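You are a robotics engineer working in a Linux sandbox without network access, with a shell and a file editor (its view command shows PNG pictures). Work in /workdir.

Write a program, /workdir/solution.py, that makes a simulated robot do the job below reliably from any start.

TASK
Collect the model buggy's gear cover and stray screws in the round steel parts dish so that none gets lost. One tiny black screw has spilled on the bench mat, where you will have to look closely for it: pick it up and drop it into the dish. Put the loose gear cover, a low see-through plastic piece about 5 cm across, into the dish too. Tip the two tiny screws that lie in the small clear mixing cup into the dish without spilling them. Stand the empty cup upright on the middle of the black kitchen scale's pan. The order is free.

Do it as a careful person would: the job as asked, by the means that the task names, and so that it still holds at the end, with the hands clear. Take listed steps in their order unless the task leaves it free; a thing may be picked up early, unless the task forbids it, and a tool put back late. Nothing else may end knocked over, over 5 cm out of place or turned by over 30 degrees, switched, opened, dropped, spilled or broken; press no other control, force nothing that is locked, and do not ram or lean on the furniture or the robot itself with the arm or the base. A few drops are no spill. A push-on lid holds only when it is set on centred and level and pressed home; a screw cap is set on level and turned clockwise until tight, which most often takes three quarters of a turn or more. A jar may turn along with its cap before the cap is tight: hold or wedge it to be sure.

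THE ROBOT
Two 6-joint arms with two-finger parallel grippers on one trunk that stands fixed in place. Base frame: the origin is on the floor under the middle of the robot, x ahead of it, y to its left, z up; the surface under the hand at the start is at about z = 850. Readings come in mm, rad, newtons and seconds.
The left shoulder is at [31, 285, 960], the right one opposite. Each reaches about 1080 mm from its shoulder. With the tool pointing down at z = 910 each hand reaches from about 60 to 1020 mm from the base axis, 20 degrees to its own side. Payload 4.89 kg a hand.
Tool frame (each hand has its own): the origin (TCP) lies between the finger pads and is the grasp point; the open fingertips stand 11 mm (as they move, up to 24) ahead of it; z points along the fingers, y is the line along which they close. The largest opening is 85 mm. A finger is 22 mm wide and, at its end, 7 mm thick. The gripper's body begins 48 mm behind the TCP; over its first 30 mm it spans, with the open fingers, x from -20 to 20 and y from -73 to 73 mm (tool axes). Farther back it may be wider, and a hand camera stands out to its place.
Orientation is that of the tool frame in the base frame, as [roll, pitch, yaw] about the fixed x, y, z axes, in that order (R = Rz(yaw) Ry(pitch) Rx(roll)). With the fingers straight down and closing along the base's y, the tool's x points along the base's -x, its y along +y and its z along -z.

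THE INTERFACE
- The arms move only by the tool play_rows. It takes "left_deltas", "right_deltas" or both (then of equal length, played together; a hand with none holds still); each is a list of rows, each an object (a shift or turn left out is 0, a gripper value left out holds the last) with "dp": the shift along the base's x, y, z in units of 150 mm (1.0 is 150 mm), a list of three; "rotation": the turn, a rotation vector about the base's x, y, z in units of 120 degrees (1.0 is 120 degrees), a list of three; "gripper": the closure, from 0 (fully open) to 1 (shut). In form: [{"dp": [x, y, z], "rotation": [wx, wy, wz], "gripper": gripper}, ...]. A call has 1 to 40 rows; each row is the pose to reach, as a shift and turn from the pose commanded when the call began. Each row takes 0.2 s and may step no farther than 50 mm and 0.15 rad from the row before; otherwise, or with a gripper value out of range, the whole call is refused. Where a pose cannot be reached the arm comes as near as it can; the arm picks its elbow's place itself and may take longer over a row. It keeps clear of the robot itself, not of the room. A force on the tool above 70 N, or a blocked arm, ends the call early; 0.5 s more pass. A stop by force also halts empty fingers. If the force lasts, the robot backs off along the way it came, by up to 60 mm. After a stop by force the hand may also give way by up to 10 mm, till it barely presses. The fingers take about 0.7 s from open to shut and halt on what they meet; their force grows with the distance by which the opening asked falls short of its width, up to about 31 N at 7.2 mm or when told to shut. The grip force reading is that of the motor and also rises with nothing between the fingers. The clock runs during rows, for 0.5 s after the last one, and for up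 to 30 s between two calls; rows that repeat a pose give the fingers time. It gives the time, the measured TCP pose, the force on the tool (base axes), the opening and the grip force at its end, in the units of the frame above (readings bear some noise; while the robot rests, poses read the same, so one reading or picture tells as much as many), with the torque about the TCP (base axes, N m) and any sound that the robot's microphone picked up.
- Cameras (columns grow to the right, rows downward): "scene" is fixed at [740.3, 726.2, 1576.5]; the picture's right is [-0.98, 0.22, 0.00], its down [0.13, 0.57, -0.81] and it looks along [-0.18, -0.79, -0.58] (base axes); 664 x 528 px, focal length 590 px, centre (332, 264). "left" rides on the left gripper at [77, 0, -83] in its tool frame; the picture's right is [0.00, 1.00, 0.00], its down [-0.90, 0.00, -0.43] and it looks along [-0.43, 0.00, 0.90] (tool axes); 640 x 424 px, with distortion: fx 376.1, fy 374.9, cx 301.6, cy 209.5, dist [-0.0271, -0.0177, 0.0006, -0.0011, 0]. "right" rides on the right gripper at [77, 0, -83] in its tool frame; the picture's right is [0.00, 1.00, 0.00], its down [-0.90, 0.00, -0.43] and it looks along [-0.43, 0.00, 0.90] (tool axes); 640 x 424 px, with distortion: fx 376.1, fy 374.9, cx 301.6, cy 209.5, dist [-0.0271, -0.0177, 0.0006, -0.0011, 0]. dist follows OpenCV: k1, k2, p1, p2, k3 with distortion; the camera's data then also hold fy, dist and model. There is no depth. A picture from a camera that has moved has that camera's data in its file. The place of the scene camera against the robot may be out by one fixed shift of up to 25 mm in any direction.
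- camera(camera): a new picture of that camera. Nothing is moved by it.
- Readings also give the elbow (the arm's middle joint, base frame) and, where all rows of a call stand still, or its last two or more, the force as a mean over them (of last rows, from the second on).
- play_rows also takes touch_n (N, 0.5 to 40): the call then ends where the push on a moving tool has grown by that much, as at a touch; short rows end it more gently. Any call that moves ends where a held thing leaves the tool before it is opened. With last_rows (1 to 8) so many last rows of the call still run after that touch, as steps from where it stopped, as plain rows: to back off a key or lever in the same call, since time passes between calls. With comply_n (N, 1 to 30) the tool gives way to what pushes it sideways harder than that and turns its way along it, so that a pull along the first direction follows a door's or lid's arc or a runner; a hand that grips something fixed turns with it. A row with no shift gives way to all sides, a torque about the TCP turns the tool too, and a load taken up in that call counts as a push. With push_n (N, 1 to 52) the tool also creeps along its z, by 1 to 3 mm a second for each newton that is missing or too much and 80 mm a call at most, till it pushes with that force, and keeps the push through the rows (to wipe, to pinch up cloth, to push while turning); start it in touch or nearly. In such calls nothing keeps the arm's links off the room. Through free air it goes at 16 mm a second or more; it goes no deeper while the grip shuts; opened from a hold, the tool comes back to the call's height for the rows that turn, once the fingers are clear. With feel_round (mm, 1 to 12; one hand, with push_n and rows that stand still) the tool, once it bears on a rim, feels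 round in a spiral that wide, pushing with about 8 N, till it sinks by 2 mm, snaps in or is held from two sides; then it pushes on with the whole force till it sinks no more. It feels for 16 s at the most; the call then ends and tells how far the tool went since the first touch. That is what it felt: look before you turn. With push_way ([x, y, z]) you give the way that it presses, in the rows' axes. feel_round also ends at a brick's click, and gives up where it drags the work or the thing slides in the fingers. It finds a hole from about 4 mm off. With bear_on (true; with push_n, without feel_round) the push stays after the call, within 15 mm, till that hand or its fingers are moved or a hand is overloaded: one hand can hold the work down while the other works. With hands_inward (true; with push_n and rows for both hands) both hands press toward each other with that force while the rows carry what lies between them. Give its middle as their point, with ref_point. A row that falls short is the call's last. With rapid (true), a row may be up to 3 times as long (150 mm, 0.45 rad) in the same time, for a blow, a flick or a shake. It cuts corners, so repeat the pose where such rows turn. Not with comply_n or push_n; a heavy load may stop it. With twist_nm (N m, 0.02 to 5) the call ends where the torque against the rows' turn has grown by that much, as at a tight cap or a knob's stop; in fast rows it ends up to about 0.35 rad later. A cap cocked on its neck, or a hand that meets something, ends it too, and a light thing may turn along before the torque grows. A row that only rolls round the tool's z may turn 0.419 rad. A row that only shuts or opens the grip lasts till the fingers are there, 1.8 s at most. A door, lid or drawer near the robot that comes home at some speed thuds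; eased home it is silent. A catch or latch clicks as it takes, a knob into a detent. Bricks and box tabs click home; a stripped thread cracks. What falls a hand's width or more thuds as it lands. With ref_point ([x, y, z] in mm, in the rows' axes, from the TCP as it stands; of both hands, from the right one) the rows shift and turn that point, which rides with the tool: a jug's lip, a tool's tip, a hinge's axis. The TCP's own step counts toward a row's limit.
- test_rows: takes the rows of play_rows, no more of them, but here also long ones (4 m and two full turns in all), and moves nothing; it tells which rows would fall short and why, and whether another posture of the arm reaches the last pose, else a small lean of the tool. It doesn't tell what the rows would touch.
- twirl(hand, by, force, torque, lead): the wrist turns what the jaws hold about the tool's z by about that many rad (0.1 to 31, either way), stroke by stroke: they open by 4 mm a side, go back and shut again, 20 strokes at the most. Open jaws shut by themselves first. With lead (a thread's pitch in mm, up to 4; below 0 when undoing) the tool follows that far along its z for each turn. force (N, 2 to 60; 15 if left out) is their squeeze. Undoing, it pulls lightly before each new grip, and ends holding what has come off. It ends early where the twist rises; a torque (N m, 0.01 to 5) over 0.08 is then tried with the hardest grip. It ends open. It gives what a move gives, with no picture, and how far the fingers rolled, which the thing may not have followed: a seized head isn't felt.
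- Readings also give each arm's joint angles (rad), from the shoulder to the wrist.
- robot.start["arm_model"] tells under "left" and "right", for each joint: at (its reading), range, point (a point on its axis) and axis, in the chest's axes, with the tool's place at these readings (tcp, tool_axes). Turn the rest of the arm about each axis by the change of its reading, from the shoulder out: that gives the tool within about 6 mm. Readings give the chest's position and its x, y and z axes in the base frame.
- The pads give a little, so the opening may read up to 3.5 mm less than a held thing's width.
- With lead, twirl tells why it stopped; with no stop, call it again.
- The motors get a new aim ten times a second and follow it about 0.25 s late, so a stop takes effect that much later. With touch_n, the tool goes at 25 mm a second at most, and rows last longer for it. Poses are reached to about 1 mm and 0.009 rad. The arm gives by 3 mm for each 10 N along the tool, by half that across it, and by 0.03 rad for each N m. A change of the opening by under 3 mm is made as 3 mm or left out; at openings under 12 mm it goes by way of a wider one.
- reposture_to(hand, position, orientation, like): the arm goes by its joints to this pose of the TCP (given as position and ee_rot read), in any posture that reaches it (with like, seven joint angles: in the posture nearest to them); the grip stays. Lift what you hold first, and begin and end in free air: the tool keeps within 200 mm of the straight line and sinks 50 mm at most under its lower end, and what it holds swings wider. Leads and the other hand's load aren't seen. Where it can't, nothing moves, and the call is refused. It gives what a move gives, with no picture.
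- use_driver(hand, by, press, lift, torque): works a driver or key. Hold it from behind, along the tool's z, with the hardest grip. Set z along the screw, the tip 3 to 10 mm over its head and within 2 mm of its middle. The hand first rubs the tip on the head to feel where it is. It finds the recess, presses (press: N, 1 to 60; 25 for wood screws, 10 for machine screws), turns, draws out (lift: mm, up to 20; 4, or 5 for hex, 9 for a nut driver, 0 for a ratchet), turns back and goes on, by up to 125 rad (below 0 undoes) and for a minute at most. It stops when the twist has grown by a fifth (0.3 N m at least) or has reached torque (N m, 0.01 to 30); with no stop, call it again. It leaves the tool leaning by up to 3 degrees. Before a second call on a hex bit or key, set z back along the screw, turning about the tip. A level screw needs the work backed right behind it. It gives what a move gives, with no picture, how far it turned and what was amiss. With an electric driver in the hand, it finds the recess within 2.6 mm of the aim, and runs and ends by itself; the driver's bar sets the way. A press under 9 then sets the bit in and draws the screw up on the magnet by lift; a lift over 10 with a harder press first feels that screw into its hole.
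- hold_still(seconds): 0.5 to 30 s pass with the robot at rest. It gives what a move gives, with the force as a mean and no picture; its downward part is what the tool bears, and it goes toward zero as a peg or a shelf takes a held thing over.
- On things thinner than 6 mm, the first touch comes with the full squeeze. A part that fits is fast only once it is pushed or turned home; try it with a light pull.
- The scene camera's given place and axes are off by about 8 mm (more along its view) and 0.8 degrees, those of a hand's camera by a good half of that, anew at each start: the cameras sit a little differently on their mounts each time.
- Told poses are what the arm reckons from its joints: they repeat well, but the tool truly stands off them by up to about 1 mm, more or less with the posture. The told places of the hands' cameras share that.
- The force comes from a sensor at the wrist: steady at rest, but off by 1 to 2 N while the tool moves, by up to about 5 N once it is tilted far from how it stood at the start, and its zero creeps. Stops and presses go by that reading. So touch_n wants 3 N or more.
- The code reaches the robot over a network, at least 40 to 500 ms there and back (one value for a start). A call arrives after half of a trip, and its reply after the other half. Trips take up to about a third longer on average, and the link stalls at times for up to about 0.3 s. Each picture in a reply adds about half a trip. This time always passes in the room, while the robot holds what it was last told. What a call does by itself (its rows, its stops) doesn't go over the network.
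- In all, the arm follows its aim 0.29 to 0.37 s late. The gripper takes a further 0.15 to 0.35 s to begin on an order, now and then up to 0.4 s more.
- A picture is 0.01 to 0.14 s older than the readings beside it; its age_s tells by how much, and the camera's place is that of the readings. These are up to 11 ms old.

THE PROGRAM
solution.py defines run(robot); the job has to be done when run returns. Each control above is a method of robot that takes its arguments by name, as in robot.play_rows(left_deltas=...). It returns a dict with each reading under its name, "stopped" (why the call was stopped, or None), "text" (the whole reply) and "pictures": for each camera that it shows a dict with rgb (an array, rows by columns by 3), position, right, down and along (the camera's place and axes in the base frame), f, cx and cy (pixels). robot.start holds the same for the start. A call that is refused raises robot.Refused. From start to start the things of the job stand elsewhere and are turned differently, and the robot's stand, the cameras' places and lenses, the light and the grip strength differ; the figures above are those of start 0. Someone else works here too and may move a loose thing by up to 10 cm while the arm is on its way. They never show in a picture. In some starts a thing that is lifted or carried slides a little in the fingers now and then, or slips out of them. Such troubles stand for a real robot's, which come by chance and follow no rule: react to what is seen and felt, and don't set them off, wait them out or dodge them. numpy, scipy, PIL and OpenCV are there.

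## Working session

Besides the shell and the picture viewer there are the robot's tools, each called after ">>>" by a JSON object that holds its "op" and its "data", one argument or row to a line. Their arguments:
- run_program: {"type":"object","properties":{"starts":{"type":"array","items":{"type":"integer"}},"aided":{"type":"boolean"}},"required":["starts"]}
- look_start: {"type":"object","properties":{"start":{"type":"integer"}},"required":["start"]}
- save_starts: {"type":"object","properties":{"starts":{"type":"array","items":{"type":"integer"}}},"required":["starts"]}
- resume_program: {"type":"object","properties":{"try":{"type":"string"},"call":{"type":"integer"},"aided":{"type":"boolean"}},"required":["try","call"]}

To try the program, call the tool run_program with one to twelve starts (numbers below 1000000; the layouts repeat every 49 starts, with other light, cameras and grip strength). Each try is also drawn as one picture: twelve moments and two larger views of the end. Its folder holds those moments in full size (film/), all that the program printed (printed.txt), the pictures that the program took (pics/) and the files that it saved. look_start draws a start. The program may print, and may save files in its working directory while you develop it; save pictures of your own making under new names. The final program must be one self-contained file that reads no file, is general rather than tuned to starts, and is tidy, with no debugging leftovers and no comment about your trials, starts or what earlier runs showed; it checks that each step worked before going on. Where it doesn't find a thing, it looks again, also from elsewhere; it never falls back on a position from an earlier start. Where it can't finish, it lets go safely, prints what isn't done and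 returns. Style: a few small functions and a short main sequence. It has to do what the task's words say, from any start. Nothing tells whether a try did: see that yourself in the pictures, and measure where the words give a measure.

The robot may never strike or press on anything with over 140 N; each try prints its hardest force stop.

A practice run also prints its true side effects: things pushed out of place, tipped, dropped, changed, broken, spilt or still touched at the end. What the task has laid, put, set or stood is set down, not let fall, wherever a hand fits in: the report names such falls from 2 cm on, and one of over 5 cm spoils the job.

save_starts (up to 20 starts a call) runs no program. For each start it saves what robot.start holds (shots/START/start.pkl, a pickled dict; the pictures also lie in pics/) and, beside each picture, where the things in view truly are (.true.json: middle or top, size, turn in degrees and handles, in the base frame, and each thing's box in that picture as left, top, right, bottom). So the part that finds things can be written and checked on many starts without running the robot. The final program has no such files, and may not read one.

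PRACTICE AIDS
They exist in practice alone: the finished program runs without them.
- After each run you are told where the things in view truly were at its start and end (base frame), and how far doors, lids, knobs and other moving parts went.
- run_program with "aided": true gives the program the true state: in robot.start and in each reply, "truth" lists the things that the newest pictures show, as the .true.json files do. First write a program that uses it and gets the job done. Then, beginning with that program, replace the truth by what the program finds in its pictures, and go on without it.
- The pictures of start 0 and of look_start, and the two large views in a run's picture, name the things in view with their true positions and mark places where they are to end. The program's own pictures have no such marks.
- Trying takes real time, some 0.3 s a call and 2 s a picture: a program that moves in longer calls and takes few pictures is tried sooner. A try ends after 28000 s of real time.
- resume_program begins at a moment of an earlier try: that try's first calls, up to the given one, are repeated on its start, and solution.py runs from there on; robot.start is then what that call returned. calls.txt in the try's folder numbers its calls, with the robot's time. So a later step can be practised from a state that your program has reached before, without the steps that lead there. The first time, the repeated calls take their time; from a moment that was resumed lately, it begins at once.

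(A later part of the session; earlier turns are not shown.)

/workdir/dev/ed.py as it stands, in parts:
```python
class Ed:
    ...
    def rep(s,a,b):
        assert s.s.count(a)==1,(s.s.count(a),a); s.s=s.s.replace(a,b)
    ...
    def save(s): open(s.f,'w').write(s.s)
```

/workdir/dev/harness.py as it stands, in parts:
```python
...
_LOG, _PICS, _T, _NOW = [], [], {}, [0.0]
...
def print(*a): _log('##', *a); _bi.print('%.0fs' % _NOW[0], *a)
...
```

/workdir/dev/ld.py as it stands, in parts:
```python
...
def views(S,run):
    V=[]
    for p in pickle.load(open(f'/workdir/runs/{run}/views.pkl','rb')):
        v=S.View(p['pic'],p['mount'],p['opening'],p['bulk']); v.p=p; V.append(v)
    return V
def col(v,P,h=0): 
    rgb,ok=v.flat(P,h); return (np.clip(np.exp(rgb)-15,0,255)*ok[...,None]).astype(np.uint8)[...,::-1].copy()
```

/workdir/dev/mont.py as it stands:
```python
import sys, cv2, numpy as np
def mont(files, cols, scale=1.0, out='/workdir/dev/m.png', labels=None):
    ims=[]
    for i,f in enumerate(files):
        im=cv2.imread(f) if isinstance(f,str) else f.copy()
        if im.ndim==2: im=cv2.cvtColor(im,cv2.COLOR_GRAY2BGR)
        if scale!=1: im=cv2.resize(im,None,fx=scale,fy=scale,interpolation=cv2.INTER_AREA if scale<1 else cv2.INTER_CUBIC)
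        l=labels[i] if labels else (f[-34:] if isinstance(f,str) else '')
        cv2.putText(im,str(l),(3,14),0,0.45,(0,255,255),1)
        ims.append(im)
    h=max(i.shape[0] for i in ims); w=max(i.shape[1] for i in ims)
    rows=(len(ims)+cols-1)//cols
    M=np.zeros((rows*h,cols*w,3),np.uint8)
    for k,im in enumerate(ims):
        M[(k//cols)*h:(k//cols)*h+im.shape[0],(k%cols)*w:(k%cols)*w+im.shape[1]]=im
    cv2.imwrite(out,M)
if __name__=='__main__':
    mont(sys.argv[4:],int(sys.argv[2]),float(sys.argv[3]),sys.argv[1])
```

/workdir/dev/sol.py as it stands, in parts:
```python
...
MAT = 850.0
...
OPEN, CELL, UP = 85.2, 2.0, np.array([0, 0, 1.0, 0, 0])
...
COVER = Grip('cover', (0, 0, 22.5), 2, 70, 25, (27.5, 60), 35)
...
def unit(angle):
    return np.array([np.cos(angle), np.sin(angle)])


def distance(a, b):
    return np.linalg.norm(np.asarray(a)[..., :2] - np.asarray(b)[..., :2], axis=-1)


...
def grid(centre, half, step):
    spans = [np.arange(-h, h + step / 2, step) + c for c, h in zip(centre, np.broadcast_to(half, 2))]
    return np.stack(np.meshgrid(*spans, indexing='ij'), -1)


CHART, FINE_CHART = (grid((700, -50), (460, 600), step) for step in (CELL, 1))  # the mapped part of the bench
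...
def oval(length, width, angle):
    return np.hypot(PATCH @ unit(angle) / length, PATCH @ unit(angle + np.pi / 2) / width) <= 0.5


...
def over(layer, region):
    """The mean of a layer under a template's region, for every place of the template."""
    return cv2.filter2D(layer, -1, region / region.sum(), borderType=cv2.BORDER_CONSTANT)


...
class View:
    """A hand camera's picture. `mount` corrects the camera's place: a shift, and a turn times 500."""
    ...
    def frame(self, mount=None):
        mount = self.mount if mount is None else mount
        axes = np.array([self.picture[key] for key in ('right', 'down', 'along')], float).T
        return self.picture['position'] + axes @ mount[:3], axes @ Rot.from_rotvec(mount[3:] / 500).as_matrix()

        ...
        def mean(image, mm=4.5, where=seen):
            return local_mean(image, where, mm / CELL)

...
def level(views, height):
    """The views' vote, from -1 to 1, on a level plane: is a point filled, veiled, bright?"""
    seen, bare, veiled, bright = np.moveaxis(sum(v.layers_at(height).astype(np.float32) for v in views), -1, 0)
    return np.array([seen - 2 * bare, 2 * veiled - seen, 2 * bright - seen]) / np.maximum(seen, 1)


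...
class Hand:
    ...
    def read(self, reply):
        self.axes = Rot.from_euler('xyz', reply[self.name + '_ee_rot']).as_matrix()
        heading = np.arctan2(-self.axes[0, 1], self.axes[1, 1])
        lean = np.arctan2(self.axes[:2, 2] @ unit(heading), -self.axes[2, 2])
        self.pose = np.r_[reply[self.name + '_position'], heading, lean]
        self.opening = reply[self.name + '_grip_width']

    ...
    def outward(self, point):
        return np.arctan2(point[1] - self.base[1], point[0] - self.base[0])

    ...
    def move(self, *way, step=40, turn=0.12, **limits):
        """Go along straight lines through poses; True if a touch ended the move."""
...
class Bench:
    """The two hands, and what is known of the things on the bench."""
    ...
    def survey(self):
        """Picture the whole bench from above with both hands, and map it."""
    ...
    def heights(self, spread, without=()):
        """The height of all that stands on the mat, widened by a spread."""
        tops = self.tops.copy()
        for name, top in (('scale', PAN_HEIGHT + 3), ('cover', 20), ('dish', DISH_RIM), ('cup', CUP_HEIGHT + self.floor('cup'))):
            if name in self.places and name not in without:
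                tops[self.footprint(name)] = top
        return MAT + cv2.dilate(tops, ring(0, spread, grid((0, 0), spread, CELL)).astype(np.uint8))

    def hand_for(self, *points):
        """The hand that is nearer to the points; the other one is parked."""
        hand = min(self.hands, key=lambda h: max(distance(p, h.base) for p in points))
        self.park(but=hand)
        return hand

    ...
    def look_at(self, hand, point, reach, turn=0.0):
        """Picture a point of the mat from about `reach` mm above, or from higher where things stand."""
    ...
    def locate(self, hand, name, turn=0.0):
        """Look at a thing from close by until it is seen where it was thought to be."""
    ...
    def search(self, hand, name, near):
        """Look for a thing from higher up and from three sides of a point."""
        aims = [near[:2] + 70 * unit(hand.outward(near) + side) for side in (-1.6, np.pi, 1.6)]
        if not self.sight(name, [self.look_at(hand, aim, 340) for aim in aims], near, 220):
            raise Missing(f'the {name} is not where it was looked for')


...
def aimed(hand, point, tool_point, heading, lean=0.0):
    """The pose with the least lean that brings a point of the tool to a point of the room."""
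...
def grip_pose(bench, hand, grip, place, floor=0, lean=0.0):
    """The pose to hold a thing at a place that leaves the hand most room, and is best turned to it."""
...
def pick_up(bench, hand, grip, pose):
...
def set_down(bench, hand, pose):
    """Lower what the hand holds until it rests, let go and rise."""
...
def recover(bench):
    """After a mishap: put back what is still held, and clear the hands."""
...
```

```bash
cd /workdir; sed -n 836,850p dev/sol.py; cat dev/harness.py; cat dev/ld.py; cat dev/sum.sh; cat dev/mk.sh; cat dev/ed.py; ls runs; ls runs/015_start57 | head -20; ls
```

```text
            print(f'{step.__name__}: {mishap}')
            unmapped |= isinstance(mishap, Missing)
            recover(bench)
    print(f'Not done: {step.__name__}.')


def run(robot):
    bench = Bench(robot)
    for step in (collect_screw, empty_cup, check_pour, collect_cover):
        attempt(bench, step)
    with suppress(Mishap):
        bench.park()


# ======== development harness
import pickle as _pk, traceback as _tb, builtins as _bi
np.set_printoptions(precision=1, suppress=True, linewidth=200)
_LOG, _PICS, _T, _NOW = [], [], {}, [0.0]
_NAMES = {'dish': 'steel parts dish', 'cup': 'mixing cup', 'cover': 'clear gear cover', 'scale': 'kitchen scale', 'screw': 'motor screw'}
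def _log(*a): _LOG.append('%6.1f p%d ' % (_NOW[0], len(_PICS)) + ' '.join(str(x) for x in a))
def print(*a): _log('##', *a); _bi.print('%.0fs' % _NOW[0], *a)
def _err(name, p):
    t = _T.get(_NAMES[name]); return None if t is None or p is None else np.round(np.asarray(p[:2]) - t['centre'][:2], 1)
class _Robot:
    def __init__(s, r): s.r, s.start, s.Refused = r, r.start, r.Refused; s.note(r.start)
    def note(s, rep):
        for t in rep.get('truth') or []: _T[t['name']] = t
        _NOW[0] = rep.get('time_s', _NOW[0])
        if rep.get('stopped') and 'as was asked' not in rep['stopped']: _log('STOP', rep['stopped'], rep['left_position'], rep['right_position'])
        for k in rep:
            if 'sound' in k or 'heard' in k: _log('SOUND', rep[k])
        s.last = rep; return rep
    def __getattr__(s, n): return lambda **k: s.note(getattr(s.r, n)(**k))
def _wrap(owner, name, after):
    f = owner[name] if isinstance(owner, dict) else getattr(owner, name)
    def g(*a, **k):
        r = f(*a, **k); after(r, *a, **k); return r
    g.__name__ = name
    owner.__setitem__(name, g) if isinstance(owner, dict) else setattr(owner, name, g)
def _deg(p): return np.r_[p[:3], np.degrees(p[3:])].round()
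_G = globals()
_wrap(Hand, 'look', lambda v, h: _PICS.append(dict(pic=v.picture, mount=h.mount, opening=h.opening, bulk=h.bulk, hand=h.name, pose=h.pose, truth=h.robot.last.get('truth'))))
_wrap(Hand, 'move', lambda r, h, *w, **k: (r or np.linalg.norm(w[-1][:3]-h.pose[:3]) > 2) and _log('touch' if r else 'short', _deg(w[-1]), _deg(h.pose)))
_wrap(Hand, 'set_opening', lambda r, h, o: o < 40 and _log('grip', o, h.opening))
_wrap(_G, 'calibrate', lambda r, v: _log('mount', v[0].mount))
_wrap(_G, 'find', lambda r, n, v, al: _log('find', n, len(v), r, 'score %.2f' % max((s*al).max() for s, _ in THINGS[n][0](v)), 'err', _err(n, r)))
_TOP = [0]
_wrap(_G, 'peaks', lambda r, sc, p, l, a: _TOP.__setitem__(0, np.sort(sc[(sc == ndi.maximum_filter(sc, a))])[::-1][:3].round(3).tolist()))
_wrap(_G, 'screws_on_mat', lambda r, v, p, l, e=(): _log('specks', len(v), 'diff' if e else np.min(l), *r[:3], np.round(_TOP[0], 1), 'err', _err('screw', r[0] if r else None)))
_wrap(_G, 'screws_on_floor', lambda r, v, c, rad, h: _log('floor', rad, *[p - c[:2] for p in r], ['%.2f' % t for t in _TOP[0]]))
_wrap(_G, 'cup_lie', lambda r, v, p, f: _log('cup lie', 'floor', f, '%.2f' % r[0], r[1], round(np.degrees(r[2])), 'err', _err('cup', r[1]), 'true', {k: _T.get('mixing cup', {}).get(k) for k in ('tilt', 'yaw')}))
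_wrap(_G, 'cover_in_dish', lambda r, v, p: _log('cover in dish', r))
_wrap(_G, 'grip_pose', lambda r, b, h, n, p, *a, **k: _log('grip pose', n.name, h.name, _deg(r), 'turn', round(np.degrees(r[3]-h.outward(p))), [round(clearance(r, gripper_outline(n.wide), b.heights(s, without=[n.name]))) for s in (4, 10, 18, 28)]))
_wrap(Bench, 'detour', lambda r, b, s, g: _log('detour', s[:2], r[:2], g[:2]))
_run = run
def run(robot):
    try: _run(_Robot(robot))
    except Exception: _bi.print(_tb.format_exc())
    finally:
        _bi.print('end %.0fs %d pics' % (_NOW[0], len(_PICS)))
        open('log.txt', 'w').write('\n'.join(_LOG) + '\n'); _pk.dump(_PICS, open('views.pkl', 'wb'))
import pickle, numpy as np, sys
sys.path.insert(0,'/workdir/dev')
from mont import mont
f8=lambda x,a,b:(255*np.clip((np.nan_to_num(x)-a)/(b-a),0,1)).astype(np.uint8)
def load7(S,n):
    import os
    if not os.path.exists(f'/workdir/dev/fix_007_start{n}.pkl'):
        import prep; prep.loadc(f'007_start{n}')
    fix=pickle.load(open(f'/workdir/dev/fix_007_start{n}.pkl','rb'))
    V=[]
    for p in pickle.load(open(f'/workdir/runs/007_start{n}/scan.pkl','rb')):
        v=S.View(p,fix[p['hand']],p['width']); v.tag=p['tag']; V.append(v)
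    return V
def tru(V,name):
    for v in V:
        for t in v.pic['truth']:
            if t['name']==name: return np.array(t.get('centre',t.get('top')))[:2]
def views(S,run):
    V=[]
    for p in pickle.load(open(f'/workdir/runs/{run}/views.pkl','rb')):
        v=S.View(p['pic'],p['mount'],p['opening'],p['bulk']); v.p=p; V.append(v)
    return V
def col(v,P,h=0): 
    rgb,ok=v.flat(P,h); return (np.clip(np.exp(rgb)-15,0,255)*ok[...,None]).astype(np.uint8)[...,::-1].copy()
#!/bin/sh
# short digest of logs
for d in /workdir/runs/$1_*; do echo "== $d"; grep -E "$2" $d/log.txt | cut -c1-${3:-150}; done
#!/bin/sh
cd /workdir; cat dev/sol.py dev/harness.py > solution.py; python3 -c "import ast;ast.parse(open('solution.py').read())" && echo built
class Ed:
    def __init__(s,f='/workdir/dev/sol.py'): s.f=f; s.s=open(f).read()
    def rep(s,a,b):
        assert s.s.count(a)==1,(s.s.count(a),a); s.s=s.s.replace(a,b)
    def span(s,a,b,new):
        assert s.s.count(a)==1,(s.s.count(a),a); i=s.s.index(a); j=s.s.index(b,i+1) if b else len(s.s); s.s=s.s[:i]+new+s.s[j:]
    def save(s): open(s.f,'w').write(s.s)
002_start0
003_start0
004_start0
005_start1
005_start2
005_start3
006_start0
007_start1
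007_start2
007_start3
007_start4
007_start5
007_start6
008_start3
008_start5
009_start3
009_start5
010_start49
010_start50
010_start53
010_start55
010_start58
010_start59
011_start5
011_start59
012_start5
013_start5
014_start5
015_start49
015_start50
015_start53
015_start57
calls.txt
film
film.png
log.txt
pics
printed.txt
solution.py
views.pkl
dev
pics
runs
shots
solution.py
start0
```

```bash
cd /workdir; dev/sum.sh 015 "##|STOP|grip (25) |grip pose (cover)|find cover|cover in" 170 | head -90; cat shots/8/pics/*scene*.true.json | head -c 2500
```

```text
== /workdir/runs/015_start49
  61.8 p24 find cover 24 [950. -34.   0.] score 0.73 err [-7.  1.]
 229.2 p38 find cover 1 [952.  -34.    0.3] score 0.82 err [-5.  1.]
 229.2 p38 grip pose cover right [ 592. -108.  916.    0.    0.] turn -30 [8, 8, 8, 8]
 229.2 p38 grip pose cover right [946. -35. 877.  13.  16.] turn -10 [8, 8, 8, 8]
 238.1 p38 grip 25 33.9
 263.5 p40 cover in dish False
 268.0 p41 cover in dish False
 273.6 p42 cover in dish False
 273.6 p42 ## collect_cover: the cover is not seen in the dish
 277.8 p43 cover in dish False
 282.2 p44 cover in dish False
 287.8 p45 cover in dish False
 292.1 p46 find cover 1 None score 0.30 err None
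 303.5 p49 find cover 3 None score 0.32 err None
 303.5 p49 ## collect_cover: the cover is not where it was looked for
 364.8 p73 find cover 24 [ 326. -626.    0.] score 0.57 err [-276. -534.]
 381.7 p74 find cover 1 None score 0.48 err None
 392.9 p77 find cover 3 None score 0.30 err None
 392.9 p77 ## collect_cover: the cover is not where it was looked for
 451.0 p101 find cover 24 [ 326.  -622.    -0.8] score 0.56 err [-276. -530.]
 470.2 p102 find cover 1 None score 0.48 err None
 481.6 p105 find cover 3 None score 0.29 err None
 481.6 p105 ## collect_cover: the cover is not where it was looked for
 539.7 p129 find cover 24 [ 324. -626.    0.] score 0.57 err [-278. -534.]
 561.1 p130 find cover 1 None score 0.47 err None
 572.6 p133 find cover 3 None score 0.27 err None
 572.6 p133 ## collect_cover: the cover is not where it was looked for
 631.3 p157 find cover 24 [ 326. -626.    0.] score 0.57 err [-276. -534.]
 652.9 p158 find cover 1 None score 0.47 err None
 664.3 p161 find cover 3 None score 0.29 err None
 664.3 p161 ## collect_cover: the cover is not where it was looked for
 723.4 p185 find cover 24 [ 326. -626.    0.] score 0.56 err [-276. -534.]
 745.5 p186 find cover 1 None score 0.47 err None
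 756.9 p189 find cover 3 None score 0.29 err None
 756.9 p189 ## collect_cover: the cover is not where it was looked for
 815.5 p213 find cover 24 [ 324. -626.    0.] score 0.57 err [-278. -534.]
 836.2 p214 find cover 1 None score 0.48 err None
 847.6 p217 find cover 3 None score 0.27 err None
 847.6 p217 ## collect_cover: the cover is not where it was looked for
 907.0 p241 find cover 24 [ 324. -626.    0.] score 0.57 err [-278. -534.]
 927.3 p242 find cover 1 None score 0.47 err None
 938.7 p245 find cover 3 None score 0.27 err None
 938.7 p245 ## collect_cover: the cover is not where it was looked for
 999.8 p269 find cover 24 [ 324. -626.    0.] score 0.57 err [-278. -534.]
1022.6 p270 find cover 1 None score 0.48 err None
1034.2 p273 find cover 3 None score 0.27 err None
1034.2 p273 ## collect_cover: the cover is not where it was looked for
1034.2 p273 ## Not done: collect_cover.
== /workdir/runs/015_start50
  82.0 p24 find cover 24 [946.   -2.   -0.3] score 0.74 err [-3. -1.]
 144.8 p26 ## collect_screw: the fingers have no sound hold of the screw
 326.6 p40 find cover 1 [946.   -2.   -0.3] score 0.82 err [-3. -1.]
 326.6 p40 grip pose cover right [ 440. -260.  916.    3.    0.] turn -20 [8, 8, 8, 8]
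 326.6 p40 grip pose cover right [940.  -5. 877.  25.  17.] turn 0 [8, 8, 8, 8]
 337.8 p40 grip 25 34.4
 369.6 p42 cover in dish True
== /workdir/runs/015_start53
  58.5 p24 find cover 24 [ 892.  -146.    -0.3] score 0.75 err [ 0. -1.]
 223.8 p38 find cover 1 None score 0.66 err None
 236.0 p41 find cover 3 [ 890.  -144.    -0.5] score 0.82 err [-2.  1.]
 240.8 p42 find cover 1 [ 892.  -144.    -0.3] score 0.66 err [0. 1.]
 240.8 p42 grip pose cover right [ 542. -310.  916.    3.    0.] turn -10 [8, 8, 8, 8]
 240.8 p42 grip pose cover right [ 892. -144.  874.  -32.    0.] turn -50 [8, 8, 0, -18]
 255.4 p42 grip 25 35.0
 280.2 p44 cover in dish True
== /workdir/runs/015_start57
  62.2 p24 find cover 24 [1000.   22.   -1.] score 0.69 err [-2.  0.]
 245.6 p39 find cover 1 [998.  22.  -1.] score 0.90 err [-4.  0.]
 245.6 p39 grip pose cover left [ 646. -196.  916.   -6.    0.] turn 40 [8, 8, 8, 8]
 245.6 p39 grip pose cover left [984.  18. 876.  17.  39.] turn 40 [7, 7, -6, -33]
 257.5 p39 grip 25 25.6
 257.5 p39 ## collect_cover: the fingers have no sound hold of the cover
 267.8 p40 find cover 1 [1006.    32.    -1.3] score 0.91 err [-3.  1.]
 272.1 p41 find cover 1 [1004.   32.   -1.] score 0.89 err [-5.  1.]
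 272.1 p41 grip pose cover left [ 646. -196.  916.   -6.    0.] turn 40 [8, 8, 8, 8]
 272.1 p41 grip pose cover left [994.  36. 877. -22.  28.] turn 0 [-5, -11, -23, -46]
 283.5 p41 grip 25 45.6
 285.2 p41 STOP stopped in row 4 (left hand): the held thing left the tool; the commanded pose is now the measured one [994.2, 36.1, 882.9] [260.0, -540.4, 1199.7]
 285.2 p41 ## collect_cover: the cover slipped out of the fingers
 293.6 p42 find cover 1 [1012.   20.   -1.] score 0.83 err [-4.  0.]
 297.9 p43 find cover 1 [1008.    22.    -1.6] score 0.82 err [-8.  2.]
 297.9 p43 grip pose cover left [ 646. -196.  916.   -6.    0.] turn 40 [8, 8, 8, 8]
 297.9 p43 grip pose cover left [998.  26. 877. -23.  30.] turn 0 [-1, -7, -13, -25]
 309.3 p43 grip 25 24.8
 309.3 p43 ## collect_cover: the fingers have no sound hold of the cover
 317.9 p44 find cover 1 [1016.   14.   -1.] score 0.79 err [-7.  2.]
 322.1 p45 find cover 1 [1014.    14.    -1.3] score 0.78 err [-9.  2.]
 322.1 p45 grip pose cover left [ 646. -196.  916.   -6.    0.] turn 40 [8, 8, 8, 8]
 322.1 p45 grip pose cover left [1003.   19.  877.  -23.   32.] turn 0 [4, -2, -8, -20]
{"time_s": 0.0, "things": [{"name": "steel parts dish", "centre": [646.0, -195.0, 871.0], "size": [150.0, 146.0, 42.0], "yaw": -172.0, "tilt": 0, "foot_top_z": [850.0, 892.0], "box": [251, 344, 375, 445]}, {"name": "clear gear cover", "centre": [1002.0, 22.0, 858.0], "size": [54.0, 46.0, 17.0], "yaw": 53.0, "tilt": 0, "foot_top_z": [850.0, 867.0], "box": [549, 299, 580, 327]}, {"name": "mixing cup", "centre": [691.0, 35.0, 878.0], "size": [46.0, 45.0, 55.0], "yaw": -95.0, "tilt": 0, "foot_top_z": [850.0, 905.0], "box": [344, 262, 375, 307]}, {"name": "kitchen scale pan", "top": [608.0, 190.0, 868.0], "size": [146.0, 140.0], "yaw": -90.0}, {"name":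 "kitchen scale tare button", "centre": [504.0, 135.0, 869.0], "handles": [[504.0, 135.0, 871.0]], "moves": "slides", "axis": [0.0, 0.0, -1.0], "now": -0.0, "shut_open": [0.0, 2.0], "box": [247, 246, 257, 253]}, {"name": "kitchen scale", "centre": [590.0, 190.0, 859.0], "size": [170.0, 220.0, 18.0], "yaw": -90.0, "tilt": 0, "foot_top_z": [850.0, 868.0], "box": [237, 211, 369, 267]}, {"name": "battery pack", "centre": [760.0, -310.0, 858.0], "size": [30.0, 48.0, 17.0], "yaw": -102.0, "tilt": 0, "foot_top_z": [850.0, 867.0], "box": [383, 472, 433, 515]}, {"name": "ribbed front wheel", "centre": [788.0, 248.0, 877.0], "size": [55.0, 55.0, 16.0], "yaw": -3.0, "tilt": 87, "foot_top_z": [850.0, 905.0], "box": [402, 205, 433, 232]}, {"name": "front suspension arm", "centre": [786.0, 214.0, 875.0], "moves": "turns", "axis": [0.98, 0.03, -0.2], "pivot": [783.0, 193.0, 868.0], "now": -0.1, "shut_open": [-2.0, 11.0], "box": [408, 217, 423, 239]}, {"name": "battery pack", "centre": [765.0, -380.0, 858.0], "size": [30.0, 48.0, 17.0], "yaw": -10.0, "tilt": 0, "foot_top_z": [850.0, 867.0]}, {"name": "front suspension arm", "centre": [788.0, 137.0, 875.0], "moves": "turns", "axis": [-0.98, -0.03, 0.2], "pivot": [784.0, 157.0, 868.0], "now": -0.1, "shut_open": [-2.0, 11.0], "box": [409, 240, 427, 252]}, {"name": "steering knuckle", "centre": [790.0, 109.0, 877.0], "moves": "turns", "axis": [0.0, 0.0, 1.0], "pivot": [790.0, 109.0, 877.0], "now": -0.0, "shut_open": [-25.0, 25.0]}, {"name": "ribbed front wheel", "centre": [790.0, 100.0, 877.0], "size": [55.0, 55.0, 16.0], "yaw": 0.0, "tilt": 90, "foot_top_z": [850.0, 905.0], "box": [405, 248, 439, 281]}]}
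```

```bash
cd /workdir/dev; cat > t20.py <<'E'
import sol as S, numpy as np, cv2
from ld import *
ims=[];labs=[]
for run,i in (('015_start49',37),('015_start50',39),('015_start53',41),('015_start57',38),('015_start57',40),('015_start57',44)):
    V=views(S,run); v=V[i]
    t=[t for t in v.p['truth'] if t['name']=='clear gear cover'][0]
    P=S.grid(t['centre'][:2],50,0.33)
    im=col(v,P,4)[::-1,::-1].copy()
    im=np.clip((im.astype(float)-im.mean())*1.8+128,0,255).astype(np.uint8)
    c=im.shape[0]//2; cv2.circle(im,(c,c),2,(0,0,255),-1)
    a=np.radians(t['yaw']); cv2.line(im,(c,c),(int(c-60*np.sin(a)),int(c-60*np.cos(a))),(0,255,0),1)
    ims.append(im); labs.append(f"{run[-2:]} yaw{t['yaw']} eye{(v.frame()[0]-np.r_[t['centre'][:2],850]).round()}")
    print(t)
mont(ims,3,1.3,labels=labs)
E
python3 t20.py
```

```text
{'name': 'clear gear cover', 'centre': [957.0, -35.0, 858.0], 'size': [54.0, 46.0, 17.0], 'yaw': -21.0, 'tilt': 0, 'foot_top_z': [850.0, 867.0]}
{'name': 'clear gear cover', 'centre': [949.0, -1.0, 858.0], 'size': [54.0, 46.0, 17.0], 'yaw': -74.0, 'tilt': 0, 'foot_top_z': [850.0, 867.0]}
{'name': 'clear gear cover', 'centre': [892.0, -145.0, 858.0], 'size': [54.0, 46.0, 17.0], 'yaw': 111.0, 'tilt': 0, 'foot_top_z': [850.0, 867.0]}
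{'name': 'clear gear cover', 'centre': [1002.0, 22.0, 858.0], 'size': [54.0, 46.0, 17.0], 'yaw': 53.0, 'tilt': 0, 'foot_top_z': [850.0, 867.0]}
{'name': 'clear gear cover', 'centre': [1009.0, 31.0, 859.0], 'size': [54.0, 46.0, 17.0], 'yaw': 41.0, 'tilt': 0, 'foot_top_z': [850.0, 867.0]}
{'name': 'clear gear cover', 'centre': [1023.0, 12.0, 859.0], 'size': [54.0, 46.0, 17.0], 'yaw': 84.0, 'tilt': 0, 'foot_top_z': [850.0, 867.0]}
```

View /workdir/dev/m.png

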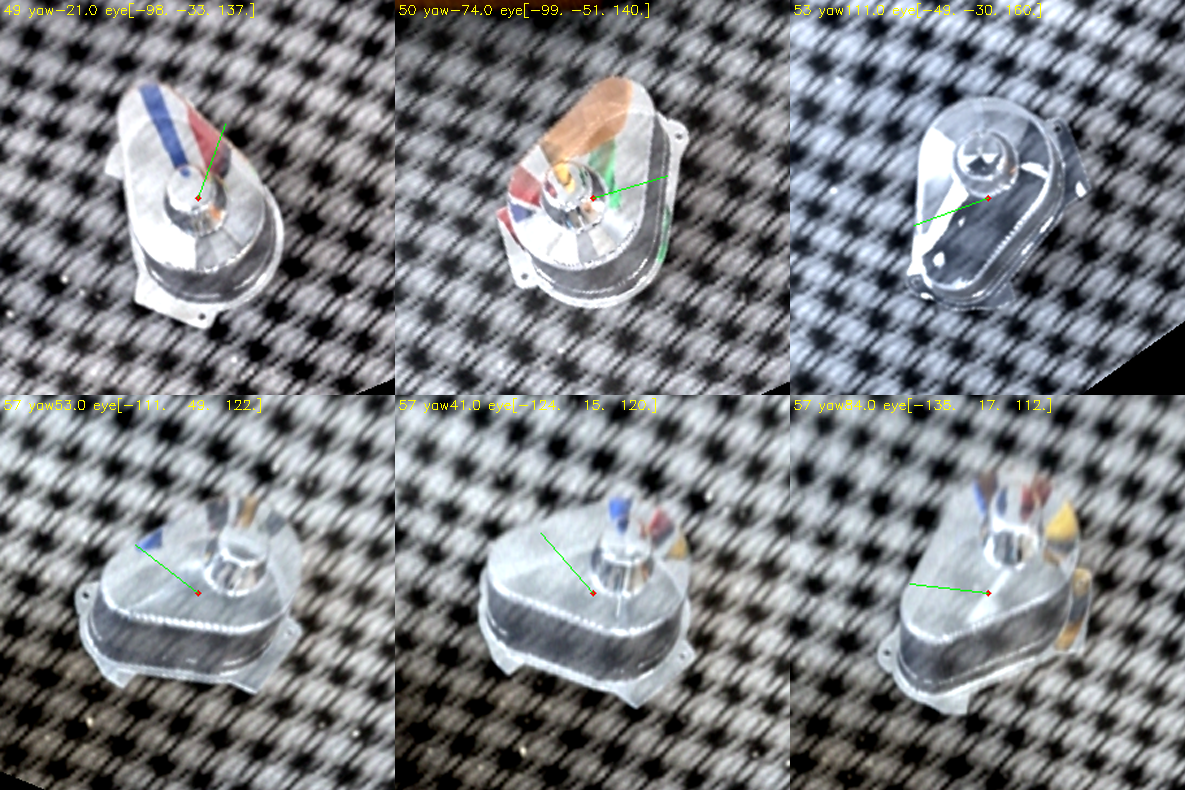

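```bash
cd /workdir/dev; cat > t21.py <<'E'
import sol as S, numpy as np, cv2, glob, re, os
from ld import *
np.set_printoptions(precision=1,suppress=True,linewidth=200)
for d in sorted(glob.glob('/workdir/runs/01*')):
    if not os.path.exists(d+'/views.pkl'): continue
    idx=[int(m.group(1))-1 for m in re.finditer(r'p(\d+) find cover 1 ',open(d+'/log.txt').read())]
    try: V=views(S,os.path.basename(d))
    except Exception as e: print(d,e); continue
    for i in idx[:14]:
        v=V[i]; t=[t for t in (v.p['truth'] or []) if t['name']=='clear gear cover']
        if not t or t[0]['centre'][2]>862: continue
        t=t[0]; c=np.array(t['centre'][:2]); eye=v.frame()[0]; u=c-eye[:2]; ob=np.linalg.norm(u)/(eye[2]-850); u/=np.linalg.norm(u)
        out=[]
        for h in (8,5,3):
            filled,veiled,_=S.level([v],h); best=None
            for a in np.radians(range(-90,90,15)):
                sc=(S.over(filled+veiled,S.oval(56,40,a))-S.over(filled,S.oval(80,64,a)&~S.oval(62,46,a)))/3*(S.distance(S.CHART,c)<40)
                if best is None or sc.max()>best[0]: best=(sc.max(),S.CHART.reshape(-1,2)[sc.argmax()],a)
            e=best[1]-c; out.append('h%d %.2f along %+.1f'%(h,best[0],e@u))
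        ax=np.radians(t['yaw']+47)
        print(d[-11:],i,'obl %.2f'%ob,*out,'side %+.1f'%(e@[-u[1],u[0]]),'axis·u %+.2f'%(S.unit(ax)@u),'angerr %d'%((np.degrees(best[2]-ax)+90)%180-90))
E
python3 t21.py
```

```text
010_start49 107 obl 0.75 h8 0.81 along -5.7 h5 0.83 along -1.9 h3 0.81 along +0.0 side +3.2 axis·u +0.99 angerr -11
010_start50 125 obl 0.78 h8 0.85 along -4.0 h5 0.86 along -0.4 h3 0.84 along -0.4 side +3.1 axis·u +1.00 angerr -3
010_start53 315 obl 0.35 h8 0.64 along -0.3 h5 0.67 along +1.6 h3 0.66 along +2.2 side +0.4 axis·u -0.78 angerr 7
010_start53 319 obl 0.36 h8 0.67 along +1.6 h5 0.67 along +1.6 h3 0.68 along +3.3 side +1.5 axis·u -0.59 angerr 7
010_start55 34 obl 0.28 h8 0.87 along -4.1 h5 0.85 along -1.7 h3 0.85 along -1.7 side +1.5 axis·u -0.34 angerr -11
010_start58 52 obl 0.58 h8 0.84 along -2.4 h5 0.85 along -0.5 h3 0.86 along -0.5 side +1.9 axis·u +0.86 angerr -1
010_start59 34 obl 0.54 h8 0.85 along -3.2 h5 0.86 along -1.2 h3 0.85 along +1.2 side +0.7 axis·u -0.96 angerr -15
015_start49 37 obl 0.76 h8 0.82 along -4.4 h5 0.82 along -1.9 h3 0.81 along -0.6 side +1.3 axis·u +0.99 angerr -11
015_start50 39 obl 0.79 h8 0.82 along -3.1 h5 0.81 along +0.4 h3 0.80 along +1.3 side +0.4 axis·u +0.59 angerr 12
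015_start53 37 obl 0.35 h8 0.66 along -0.3 h5 0.68 along +1.6 h3 0.67 along +2.2 side +0.3 axis·u -0.76 angerr 7
015_start53 41 obl 0.36 h8 0.66 along +0.5 h5 0.67 along +3.3 h3 0.68 along +3.3 side +1.5 axis·u -0.59 angerr 7
015_start57 38 obl 0.99 h8 0.90 along -3.7 h5 0.88 along -1.8 h3 0.87 along +0.8 side -1.8 axis·u -0.55 angerr 20
015_start57 39 obl 1.00 h8 0.91 along -3.2 h5 0.88 along -1.3 h3 0.88 along +0.6 side +1.3 axis·u -0.28 angerr 17
015_start57 40 obl 1.04 h8 0.89 along -5.1 h5 0.86 along -1.1 h3 0.85 along +2.9 side +1.4 axis·u -0.09 angerr 32
015_start57 41 obl 1.07 h8 0.83 along -3.6 h5 0.81 along +0.9 h3 0.81 along +8.0 side -7.2 axis·u -0.66 angerr 75
015_start57 42 obl 1.15 h8 0.82 along -8.2 h5 0.78 along -4.2 h3 0.78 along -2.2 side +1.8 axis·u -0.36 angerr -15
015_start57 43 obl 1.17 h8 0.79 along -7.2 h5 0.78 along -4.5 h3 0.78 along -2.7 side -1.3 axis·u -0.91 angerr -10
015_start57 44 obl 1.22 h8 0.78 along -9.2 h5 0.76 along -7.2 h3 0.77 along -5.2 side +1.3 axis·u -0.75 angerr -26
015_start57 45 obl 1.17 h8 0.76 along -9.0 h5 0.75 along -4.5 h3 0.74 along -0.1 side -2.2 axis·u -0.97 angerr -7
015_start57 46 obl 1.21 h8 0.73 along -7.6 h5 0.71 along -5.0 h3 0.71 along -3.1 side -0.3 axis·u -0.99 angerr 1
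015_start57 47 obl 1.25 h8 0.70 along -8.5 h5 0.70 along -6.7 h3 0.69 along -6.7 side +0.3 axis·u -0.99 angerr 14
015_start57 48 obl 1.28 h8 0.70 along -8.5 h5 0.69 along -5.9 h3 0.70 along -4.1 side -0.7 axis·u -1.00 angerr -2
015_start57 49 obl 1.35 h8 0.66 along -16.1 h5 0.67 along -9.8 h3 0.67 along -9.8 side +0.0 axis·u -1.00 angerr -7
015_start57 50 obl 1.35 h8 0.66 along -13.5 h5 0.67 along -11.7 h3 0.66 along -9.0 side -1.8 axis·u -1.00 angerr -7
015_start57 54 obl 1.33 h8 0.62 along -13.4 h5 0.61 along -13.7 h3 0.63 along -9.5 side +2.7 axis·u -0.97 angerr -7
```

```bash
cd /workdir/dev; cat > e1.py <<'E'
from ed import Ed
e=Ed()
e.rep("filled, veiled, _ = level(views, 8)","filled, veiled, _ = level(views, 4)")
e.rep("(match_cover, 0.66, 170, [0])","(match_cover, 0.58, 170, [0])")
e.rep("""        if grip is COVER:
            pose[2] += 11 * np.sin(pose[4])
""","""        if grip is COVER:  # leaning pads reach below the top of its low wall only near their corner
            pose[:3] += 11 * np.sin(pose[4]) * np.r_[unit(pose[3]), 1]
""")
e.save()
E
python3 e1.py
cat > x_cover.py <<'E'

def _exp(robot):
    rng = np.random.default_rng(1)
    bench = Bench(robot); bench.survey()
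    hand = bench.hand_for(bench.places['cover'])
    bench.locate(hand, 'cover')
    free = ndi.distance_transform_edt(bench.heights(4, without=['cover']) <= MAT + 1) * CELL
    free *= (distance(CHART, hand.base) < 800) & (distance(CHART, hand.base) > 550) & (CHART[..., 0] < 900) & (CHART[..., 0] > 450) & (np.abs(CHART[..., 1]) < 350)
    F = CHART.reshape(-1, 2)[free.argmax()]; print('free', F, free.max())
    def put(h):
        lean = hand.taken_at[4]
        p = aimed(hand, np.r_[F, MAT + 2 + 11 * np.sin(lean)], COVER.point, h, lean)
        set_down(bench, hand, p)
    pick_up(bench, hand, COVER, grip_pose(bench, hand, COVER, bench.places['cover'])); put(hand.outward(F))
    for n in range(48):
        try:
            bench.look_at(hand, bench.places['cover'], 200)
            t = _T['clear gear cover']; c = np.array(t['centre'][:2]); ax = np.radians(t['yaw'] + 47)
            if t['tilt'] > 10: print('tilted', t); break
            bench.places['cover'] = np.r_[c, ax]
            lean = np.radians([30, 38][n % 2]); shift = [-4, 0, 4][n // 2 % 3]
            h = hand.outward(c) + rng.uniform(-0.6, 0.6)
            pose = aimed(hand, np.r_[c + shift * unit(h), MAT + 2], COVER.point, h, lean)
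            pose[:3] += 11 * np.sin(lean) * np.r_[unit(h), 1]
            tag = 'lean %d shift %+d theta %4d' % (round(np.degrees(lean)), shift, (np.degrees(ax - h) + 180) % 360 - 180)
            try:
                pick_up(bench, hand, COVER, pose); w = hand.opening
                hand.move(hand.pose + 40 * UP); print(tag, 'ok', w, hand.opening)
                put(hand.outward(F) + rng.choice([-1.2, 1.2]) * (h - hand.outward(c) < 0 or -1) * (1 if n % 5 else 0.5) * 0.7)
            except Mishap as m:
                print(tag, 'FAIL', hand.opening, m); recover(bench)
                bench.look_at(hand, c, 200); t = _T['clear gear cover']; bench.places['cover'] = np.r_[t['centre'][:2], np.radians(t['yaw'] + 47)]
                pick_up(bench, hand, COVER, grip_pose(bench, hand, COVER, bench.places['cover'])); put(hand.outward(F) + rng.uniform(-1, 1))
        except Mishap as m:
            print('other', m); recover(bench)
_run = _exp
E
cd /workdir; cat dev/sol.py dev/harness.py dev/x_cover.py > solution.py
```

```text
(no output)
```

>>> {"op": "run_program", "data": {
  "starts": [12],
  "aided": true
}}

```text
start 12: the program ran to its end; ended at 1736 s after 843 calls; force stops 0; side effects: none; picture: runs/016_start12/film.png
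truly, at the start (base frame, mm): steel parts dish middle [646.0, -71.0, 871.0], turned -166.0 degrees; clear gear cover middle [701.0, 95.0, 858.0], turned 25.0 degrees; mixing cup middle [427.0, 3.0, 878.0], turned -157.0 degrees; kitchen scale pan top [558.0, 240.0, 868.0], turned -90.0 degrees; kitchen scale tare button middle [454.0, 185.0, 869.0], slid to -0.0 (shut 0.0, open 2.0); battery pack middle [710.0, -260.0, 858.0], turned -102.0 degrees; kitchen scale middle [540.0, 240.0, 859.0], turned -90.0 degrees; battery pack middle [715.0, -330.0, 858.0], turned -10.0 degrees; brushed motor middle [790.0, -170.0, 866.0], turned -90.0 degrees; battery pack middle [780.0, -300.0, 858.0], turned -82.0 degrees; brushed motor middle [805.0, -225.0, 866.0], turned -90.0 degrees
truly, at the end (base frame, mm): steel parts dish middle [646.0, -71.0, 871.0], turned -166.0 degrees; clear gear cover middle [441.0, -277.0, 859.0], turned 34.0 degrees; mixing cup middle [427.0, 3.0, 878.0], turned -157.0 degrees; kitchen scale pan top [558.0, 240.0, 868.0], turned -90.0 degrees; battery pack middle [710.0, -260.0, 858.0], turned -102.0 degrees; battery pack middle [715.0, -330.0, 858.0], turned -10.0 degrees; battery pack middle [780.0, -300.0, 858.0], turned -82.0 degrees; brushed motor middle [790.0, -170.0, 866.0], turned -90.0 degrees; brushed motor middle [805.0, -225.0, 866.0], turned -90.0 degrees; charger mode dial middle [820.0, -470.0, 894.0], turned to 0.0 degrees (shut 0.0, open 90.0); battery pack middle [720.0, -600.0, 858.0], turned -20.0 degrees; pack charger middle [840.0, -460.0, 873.0], turned -90.0 degrees
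truly, parts that move: kitchen scale tare button slides from 0 (shut) to 2 (open) mm: -0 at the start, -0 to -0 on the way, -0 at the end; front suspension arm turns from -2 (shut) to 11 (open) degrees: -0.1 at the start, -0.1 to -0.1 on the way, -0.1 at the end; front suspension arm turns from -2 (shut) to 11 (open) degrees: -0.1 at the start, -0.1 to -0.1 on the way, -0.1 at the end; tie rod slides from -7 (shut) to 7 (open) mm: -0 at the start, -0 to -0 on the way, -0 at the end; servo tester switch slides from 0 (shut) to 8 (open) mm: 0 at the start, 0 to 0 on the way, 0 at the end; servo tester knob turns from -70 (shut) to 70 (open) degrees: -0 at the start, -0 to -0 on the way, -0 at the end; steering rack slides from -7 (shut) to 7 (open) mm: -0 at the start, -0 to -0 on the way, -0 at the end; steering bellcrank turns from -25 (shut) to 25 (open) degrees: -0 at the start, -0 to -0 on the way, -0 at the end
. -276.] 203.64675298172568
152s lean 30 shift -4 theta   10 ok 34.8 34.8
182s lean 38 shift -4 theta   12 ok 35.2 35.2
214s lean 30 shift +0 theta   32 ok 34.8 34.8
245s lean 38 shift +0 theta   72 ok 48.0 48.0
276s lean 30 shift +4 theta    0 ok 34.0 34.0
303s lean 38 shift +4 theta   46 FAIL 24.8 the fingers have no sound hold of the cover
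355s lean 30 shift -4 theta  -66 FAIL 25.6 the cover slipped out of the fingers
408s lean 38 shift -4 theta   15 ok 34.8 34.8
440s lean 30 shift +0 theta  -53 ok 34.0 34.0
470s lean 38 shift +0 theta   24 ok 35.2 35.2
501s lean 30 shift +4 theta   -1 ok 32.8 32.8
530s lean 38 shift +4 theta   -5 ok 32.8 32.8
560s lean 30 shift -4 theta  -37 ok 34.4 34.4
592s lean 38 shift -4 theta  -54 ok 34.0 34.0
623s lean 30 shift +0 theta   17 ok 34.8 34.8
655s lean 38 shift +0 theta  -62 ok 33.2 33.2
686s lean 30 shift +4 theta  -66 ok 46.4 46.4
716s lean 38 shift +4 theta    0 ok 32.8 32.8
748s lean 30 shift -4 theta   72 ok 47.6 47.6
778s lean 38 shift -4 theta   23 ok 35.2 35.2
810s lean 30 shift +0 theta    1 ok 34.8 34.8
839s lean 38 shift +0 theta  -40 ok 35.6 35.6
870s lean 30 shift +4 theta  -82 ok 49.6 49.6
902s lean 38 shift +4 theta  -99 ok 49.6 49.6
934s lean 30 shift -4 theta  -51 FAIL 21.2 the cover slipped out of the fingers
987s lean 38 shift -4 theta   23 ok 34.8 34.8
1016s lean 30 shift +0 theta  -24 ok 35.2 35.2
1047s lean 38 shift +0 theta  -71 ok 48.0 48.0
1078s lean 30 shift +4 theta -143 ok 34.8 34.8
1108s lean 38 shift +4 theta -111 ok 47.6 47.6
1111s lean 38 shift +4 theta -111 FAIL 24.8 the cover slipped out of the fingers
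1167s lean 30 shift -4 theta -133 ok 33.6 33.6
1198s lean 38 shift -4 theta -162 ok 32.8 32.8
1228s lean 30 shift +0 theta -136 ok 34.8 34.8
1260s lean 38 shift +0 theta  174 ok 33.6 33.6
1292s lean 30 shift +4 theta -115 ok 46.4 46.4
1325s lean 38 shift +4 theta  -41 ok 33.6 33.6
1353s lean 30 shift -4 theta  -64 FAIL 24.4 the cover slipped out of the fingers
1408s lean 38 shift -4 theta   42 ok 33.6 33.6
1440s lean 30 shift +0 theta   89 ok 49.6 49.6
1471s lean 38 shift +0 theta  128 ok 35.6 35.6
1502s lean 30 shift +4 theta -173 ok 34.4 34.4
1531s lean 38 shift +4 theta -135 ok 34.8 34.8
1563s lean 30 shift -4 theta  -86 ok 49.2 49.2
1596s lean 38 shift -4 theta  -59 ok 32.4 32.4
1627s lean 30 shift +0 theta -118 ok 46.8 46.8
1659s lean 38 shift +0 theta -167 ok 33.6 33.6
1690s lean 30 shift +4 theta  140 ok 36.4 36.4
1722s lean 38 shift +4 theta   92 ok 51.2 51.2
end 1736s 78 pics
```

```bash
cd /workdir/dev; cat > t22.py <<'E'
import sol as S, numpy as np, cv2, glob, re, os, pickle
from ld import *
D=[]
for d in sorted(glob.glob('/workdir/runs/01*')):
    if not os.path.exists(d+'/views.pkl'): continue
    L=open(d+'/log.txt').read().split('\n')
    try: V=views(S,os.path.basename(d))
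    except Exception as e: print(d,e); continue
    dish=None; n=0
    for l in L:
        m=re.search(r'p(\d+) find dish 1 \[\s*(\S+)\s+(\S+)',l)
        if m: dish=np.array([float(m.group(2)),float(m.group(3))])
        m=re.search(r'p(\d+) (cover in dish|floor 64)',l)
        if m and dish is not None:
            v=V[int(m.group(1))-1]; t=[t for t in (v.p['truth'] or []) if t['name']=='clear gear cover']
            inside=bool(t) and S.distance(t[0]['centre'],dish)<60 and t[0]['centre'][2]<890
            n+=1
            if n<9: D.append((os.path.basename(d),int(m.group(1)),v.p,dish,inside,t[0] if t else None))
pickle.dump(D,open('dishviews.pkl','wb'))
print(len(D),sum(d[4] for d in D))
ims=[];labs=[]
for run,i,p,dish,inside,t in sorted(D,key=lambda d:-d[4])[:24]:
    v=S.View(p['pic'],p['mount'],p['opening'],p['bulk'])
    ims.append(col(v,S.grid(dish,64,0.5),18)[::-1,::-1].copy()); labs.append(f'{run[4:]} {i} {inside}')
mont(ims,6,0.9,labels=labs)
E
python3 t22.py
```

```text
40 13Traceback (most recent call last):
  File "/workdir/dev/t22.py", line 22, in <module>
    for run,i,p,dish,inside,t in sorted(D,key=lambda d:-d[4])[:24]:
                                 ~~~~~~^^^^^^^^^^^^^^^^^^^^^^
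  File "/workdir/dev/t22.py", line 22, in <lambda>
    for run,i,p,dish,inside,t in sorted(D,key=lambda d:-d[4])[:24]:
                                                       ^^^^^
TypeError: The numpy boolean negative, the `-` operator, is not supported, use the `~` operator or the logical_not function instead.
```

View /workdir/dev/m.png

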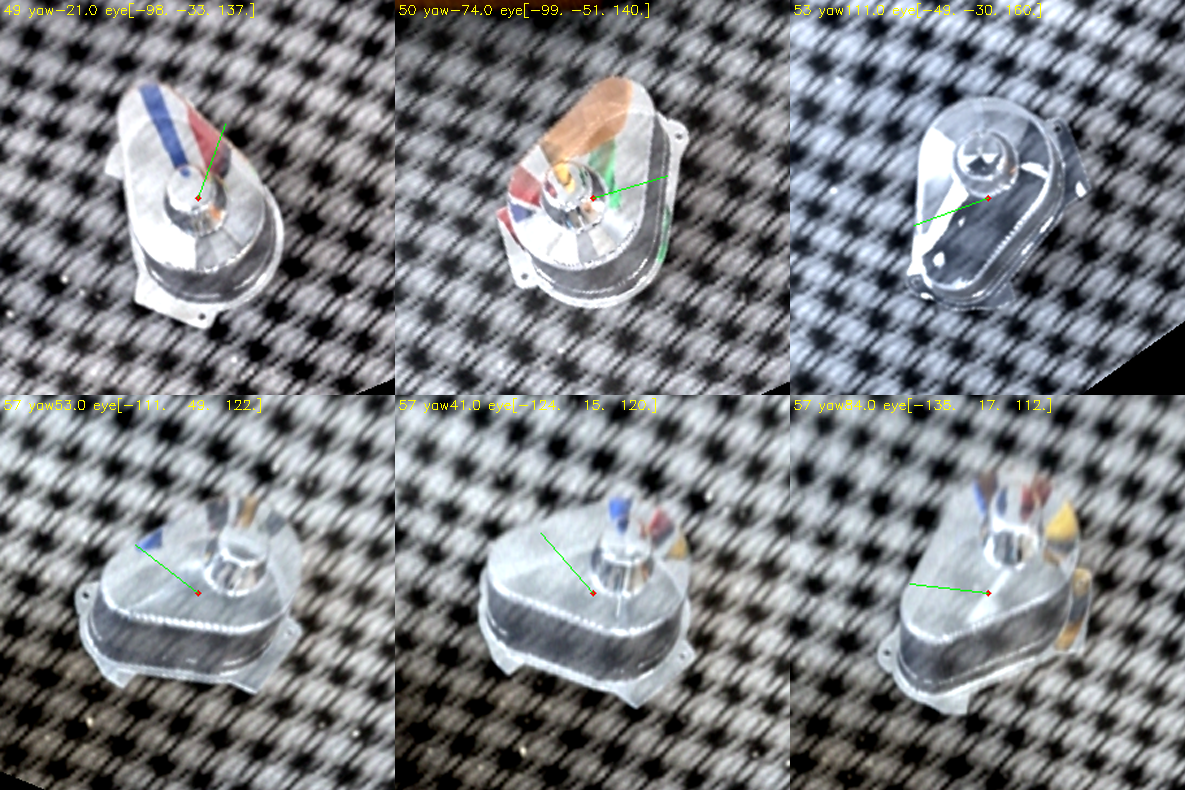

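```bash
cd /workdir/dev; sed -i 's/key=lambda d:-d\[4\]/key=lambda d:not d[4]/' t22.py; python3 t22.py
```

```text
40 13
```

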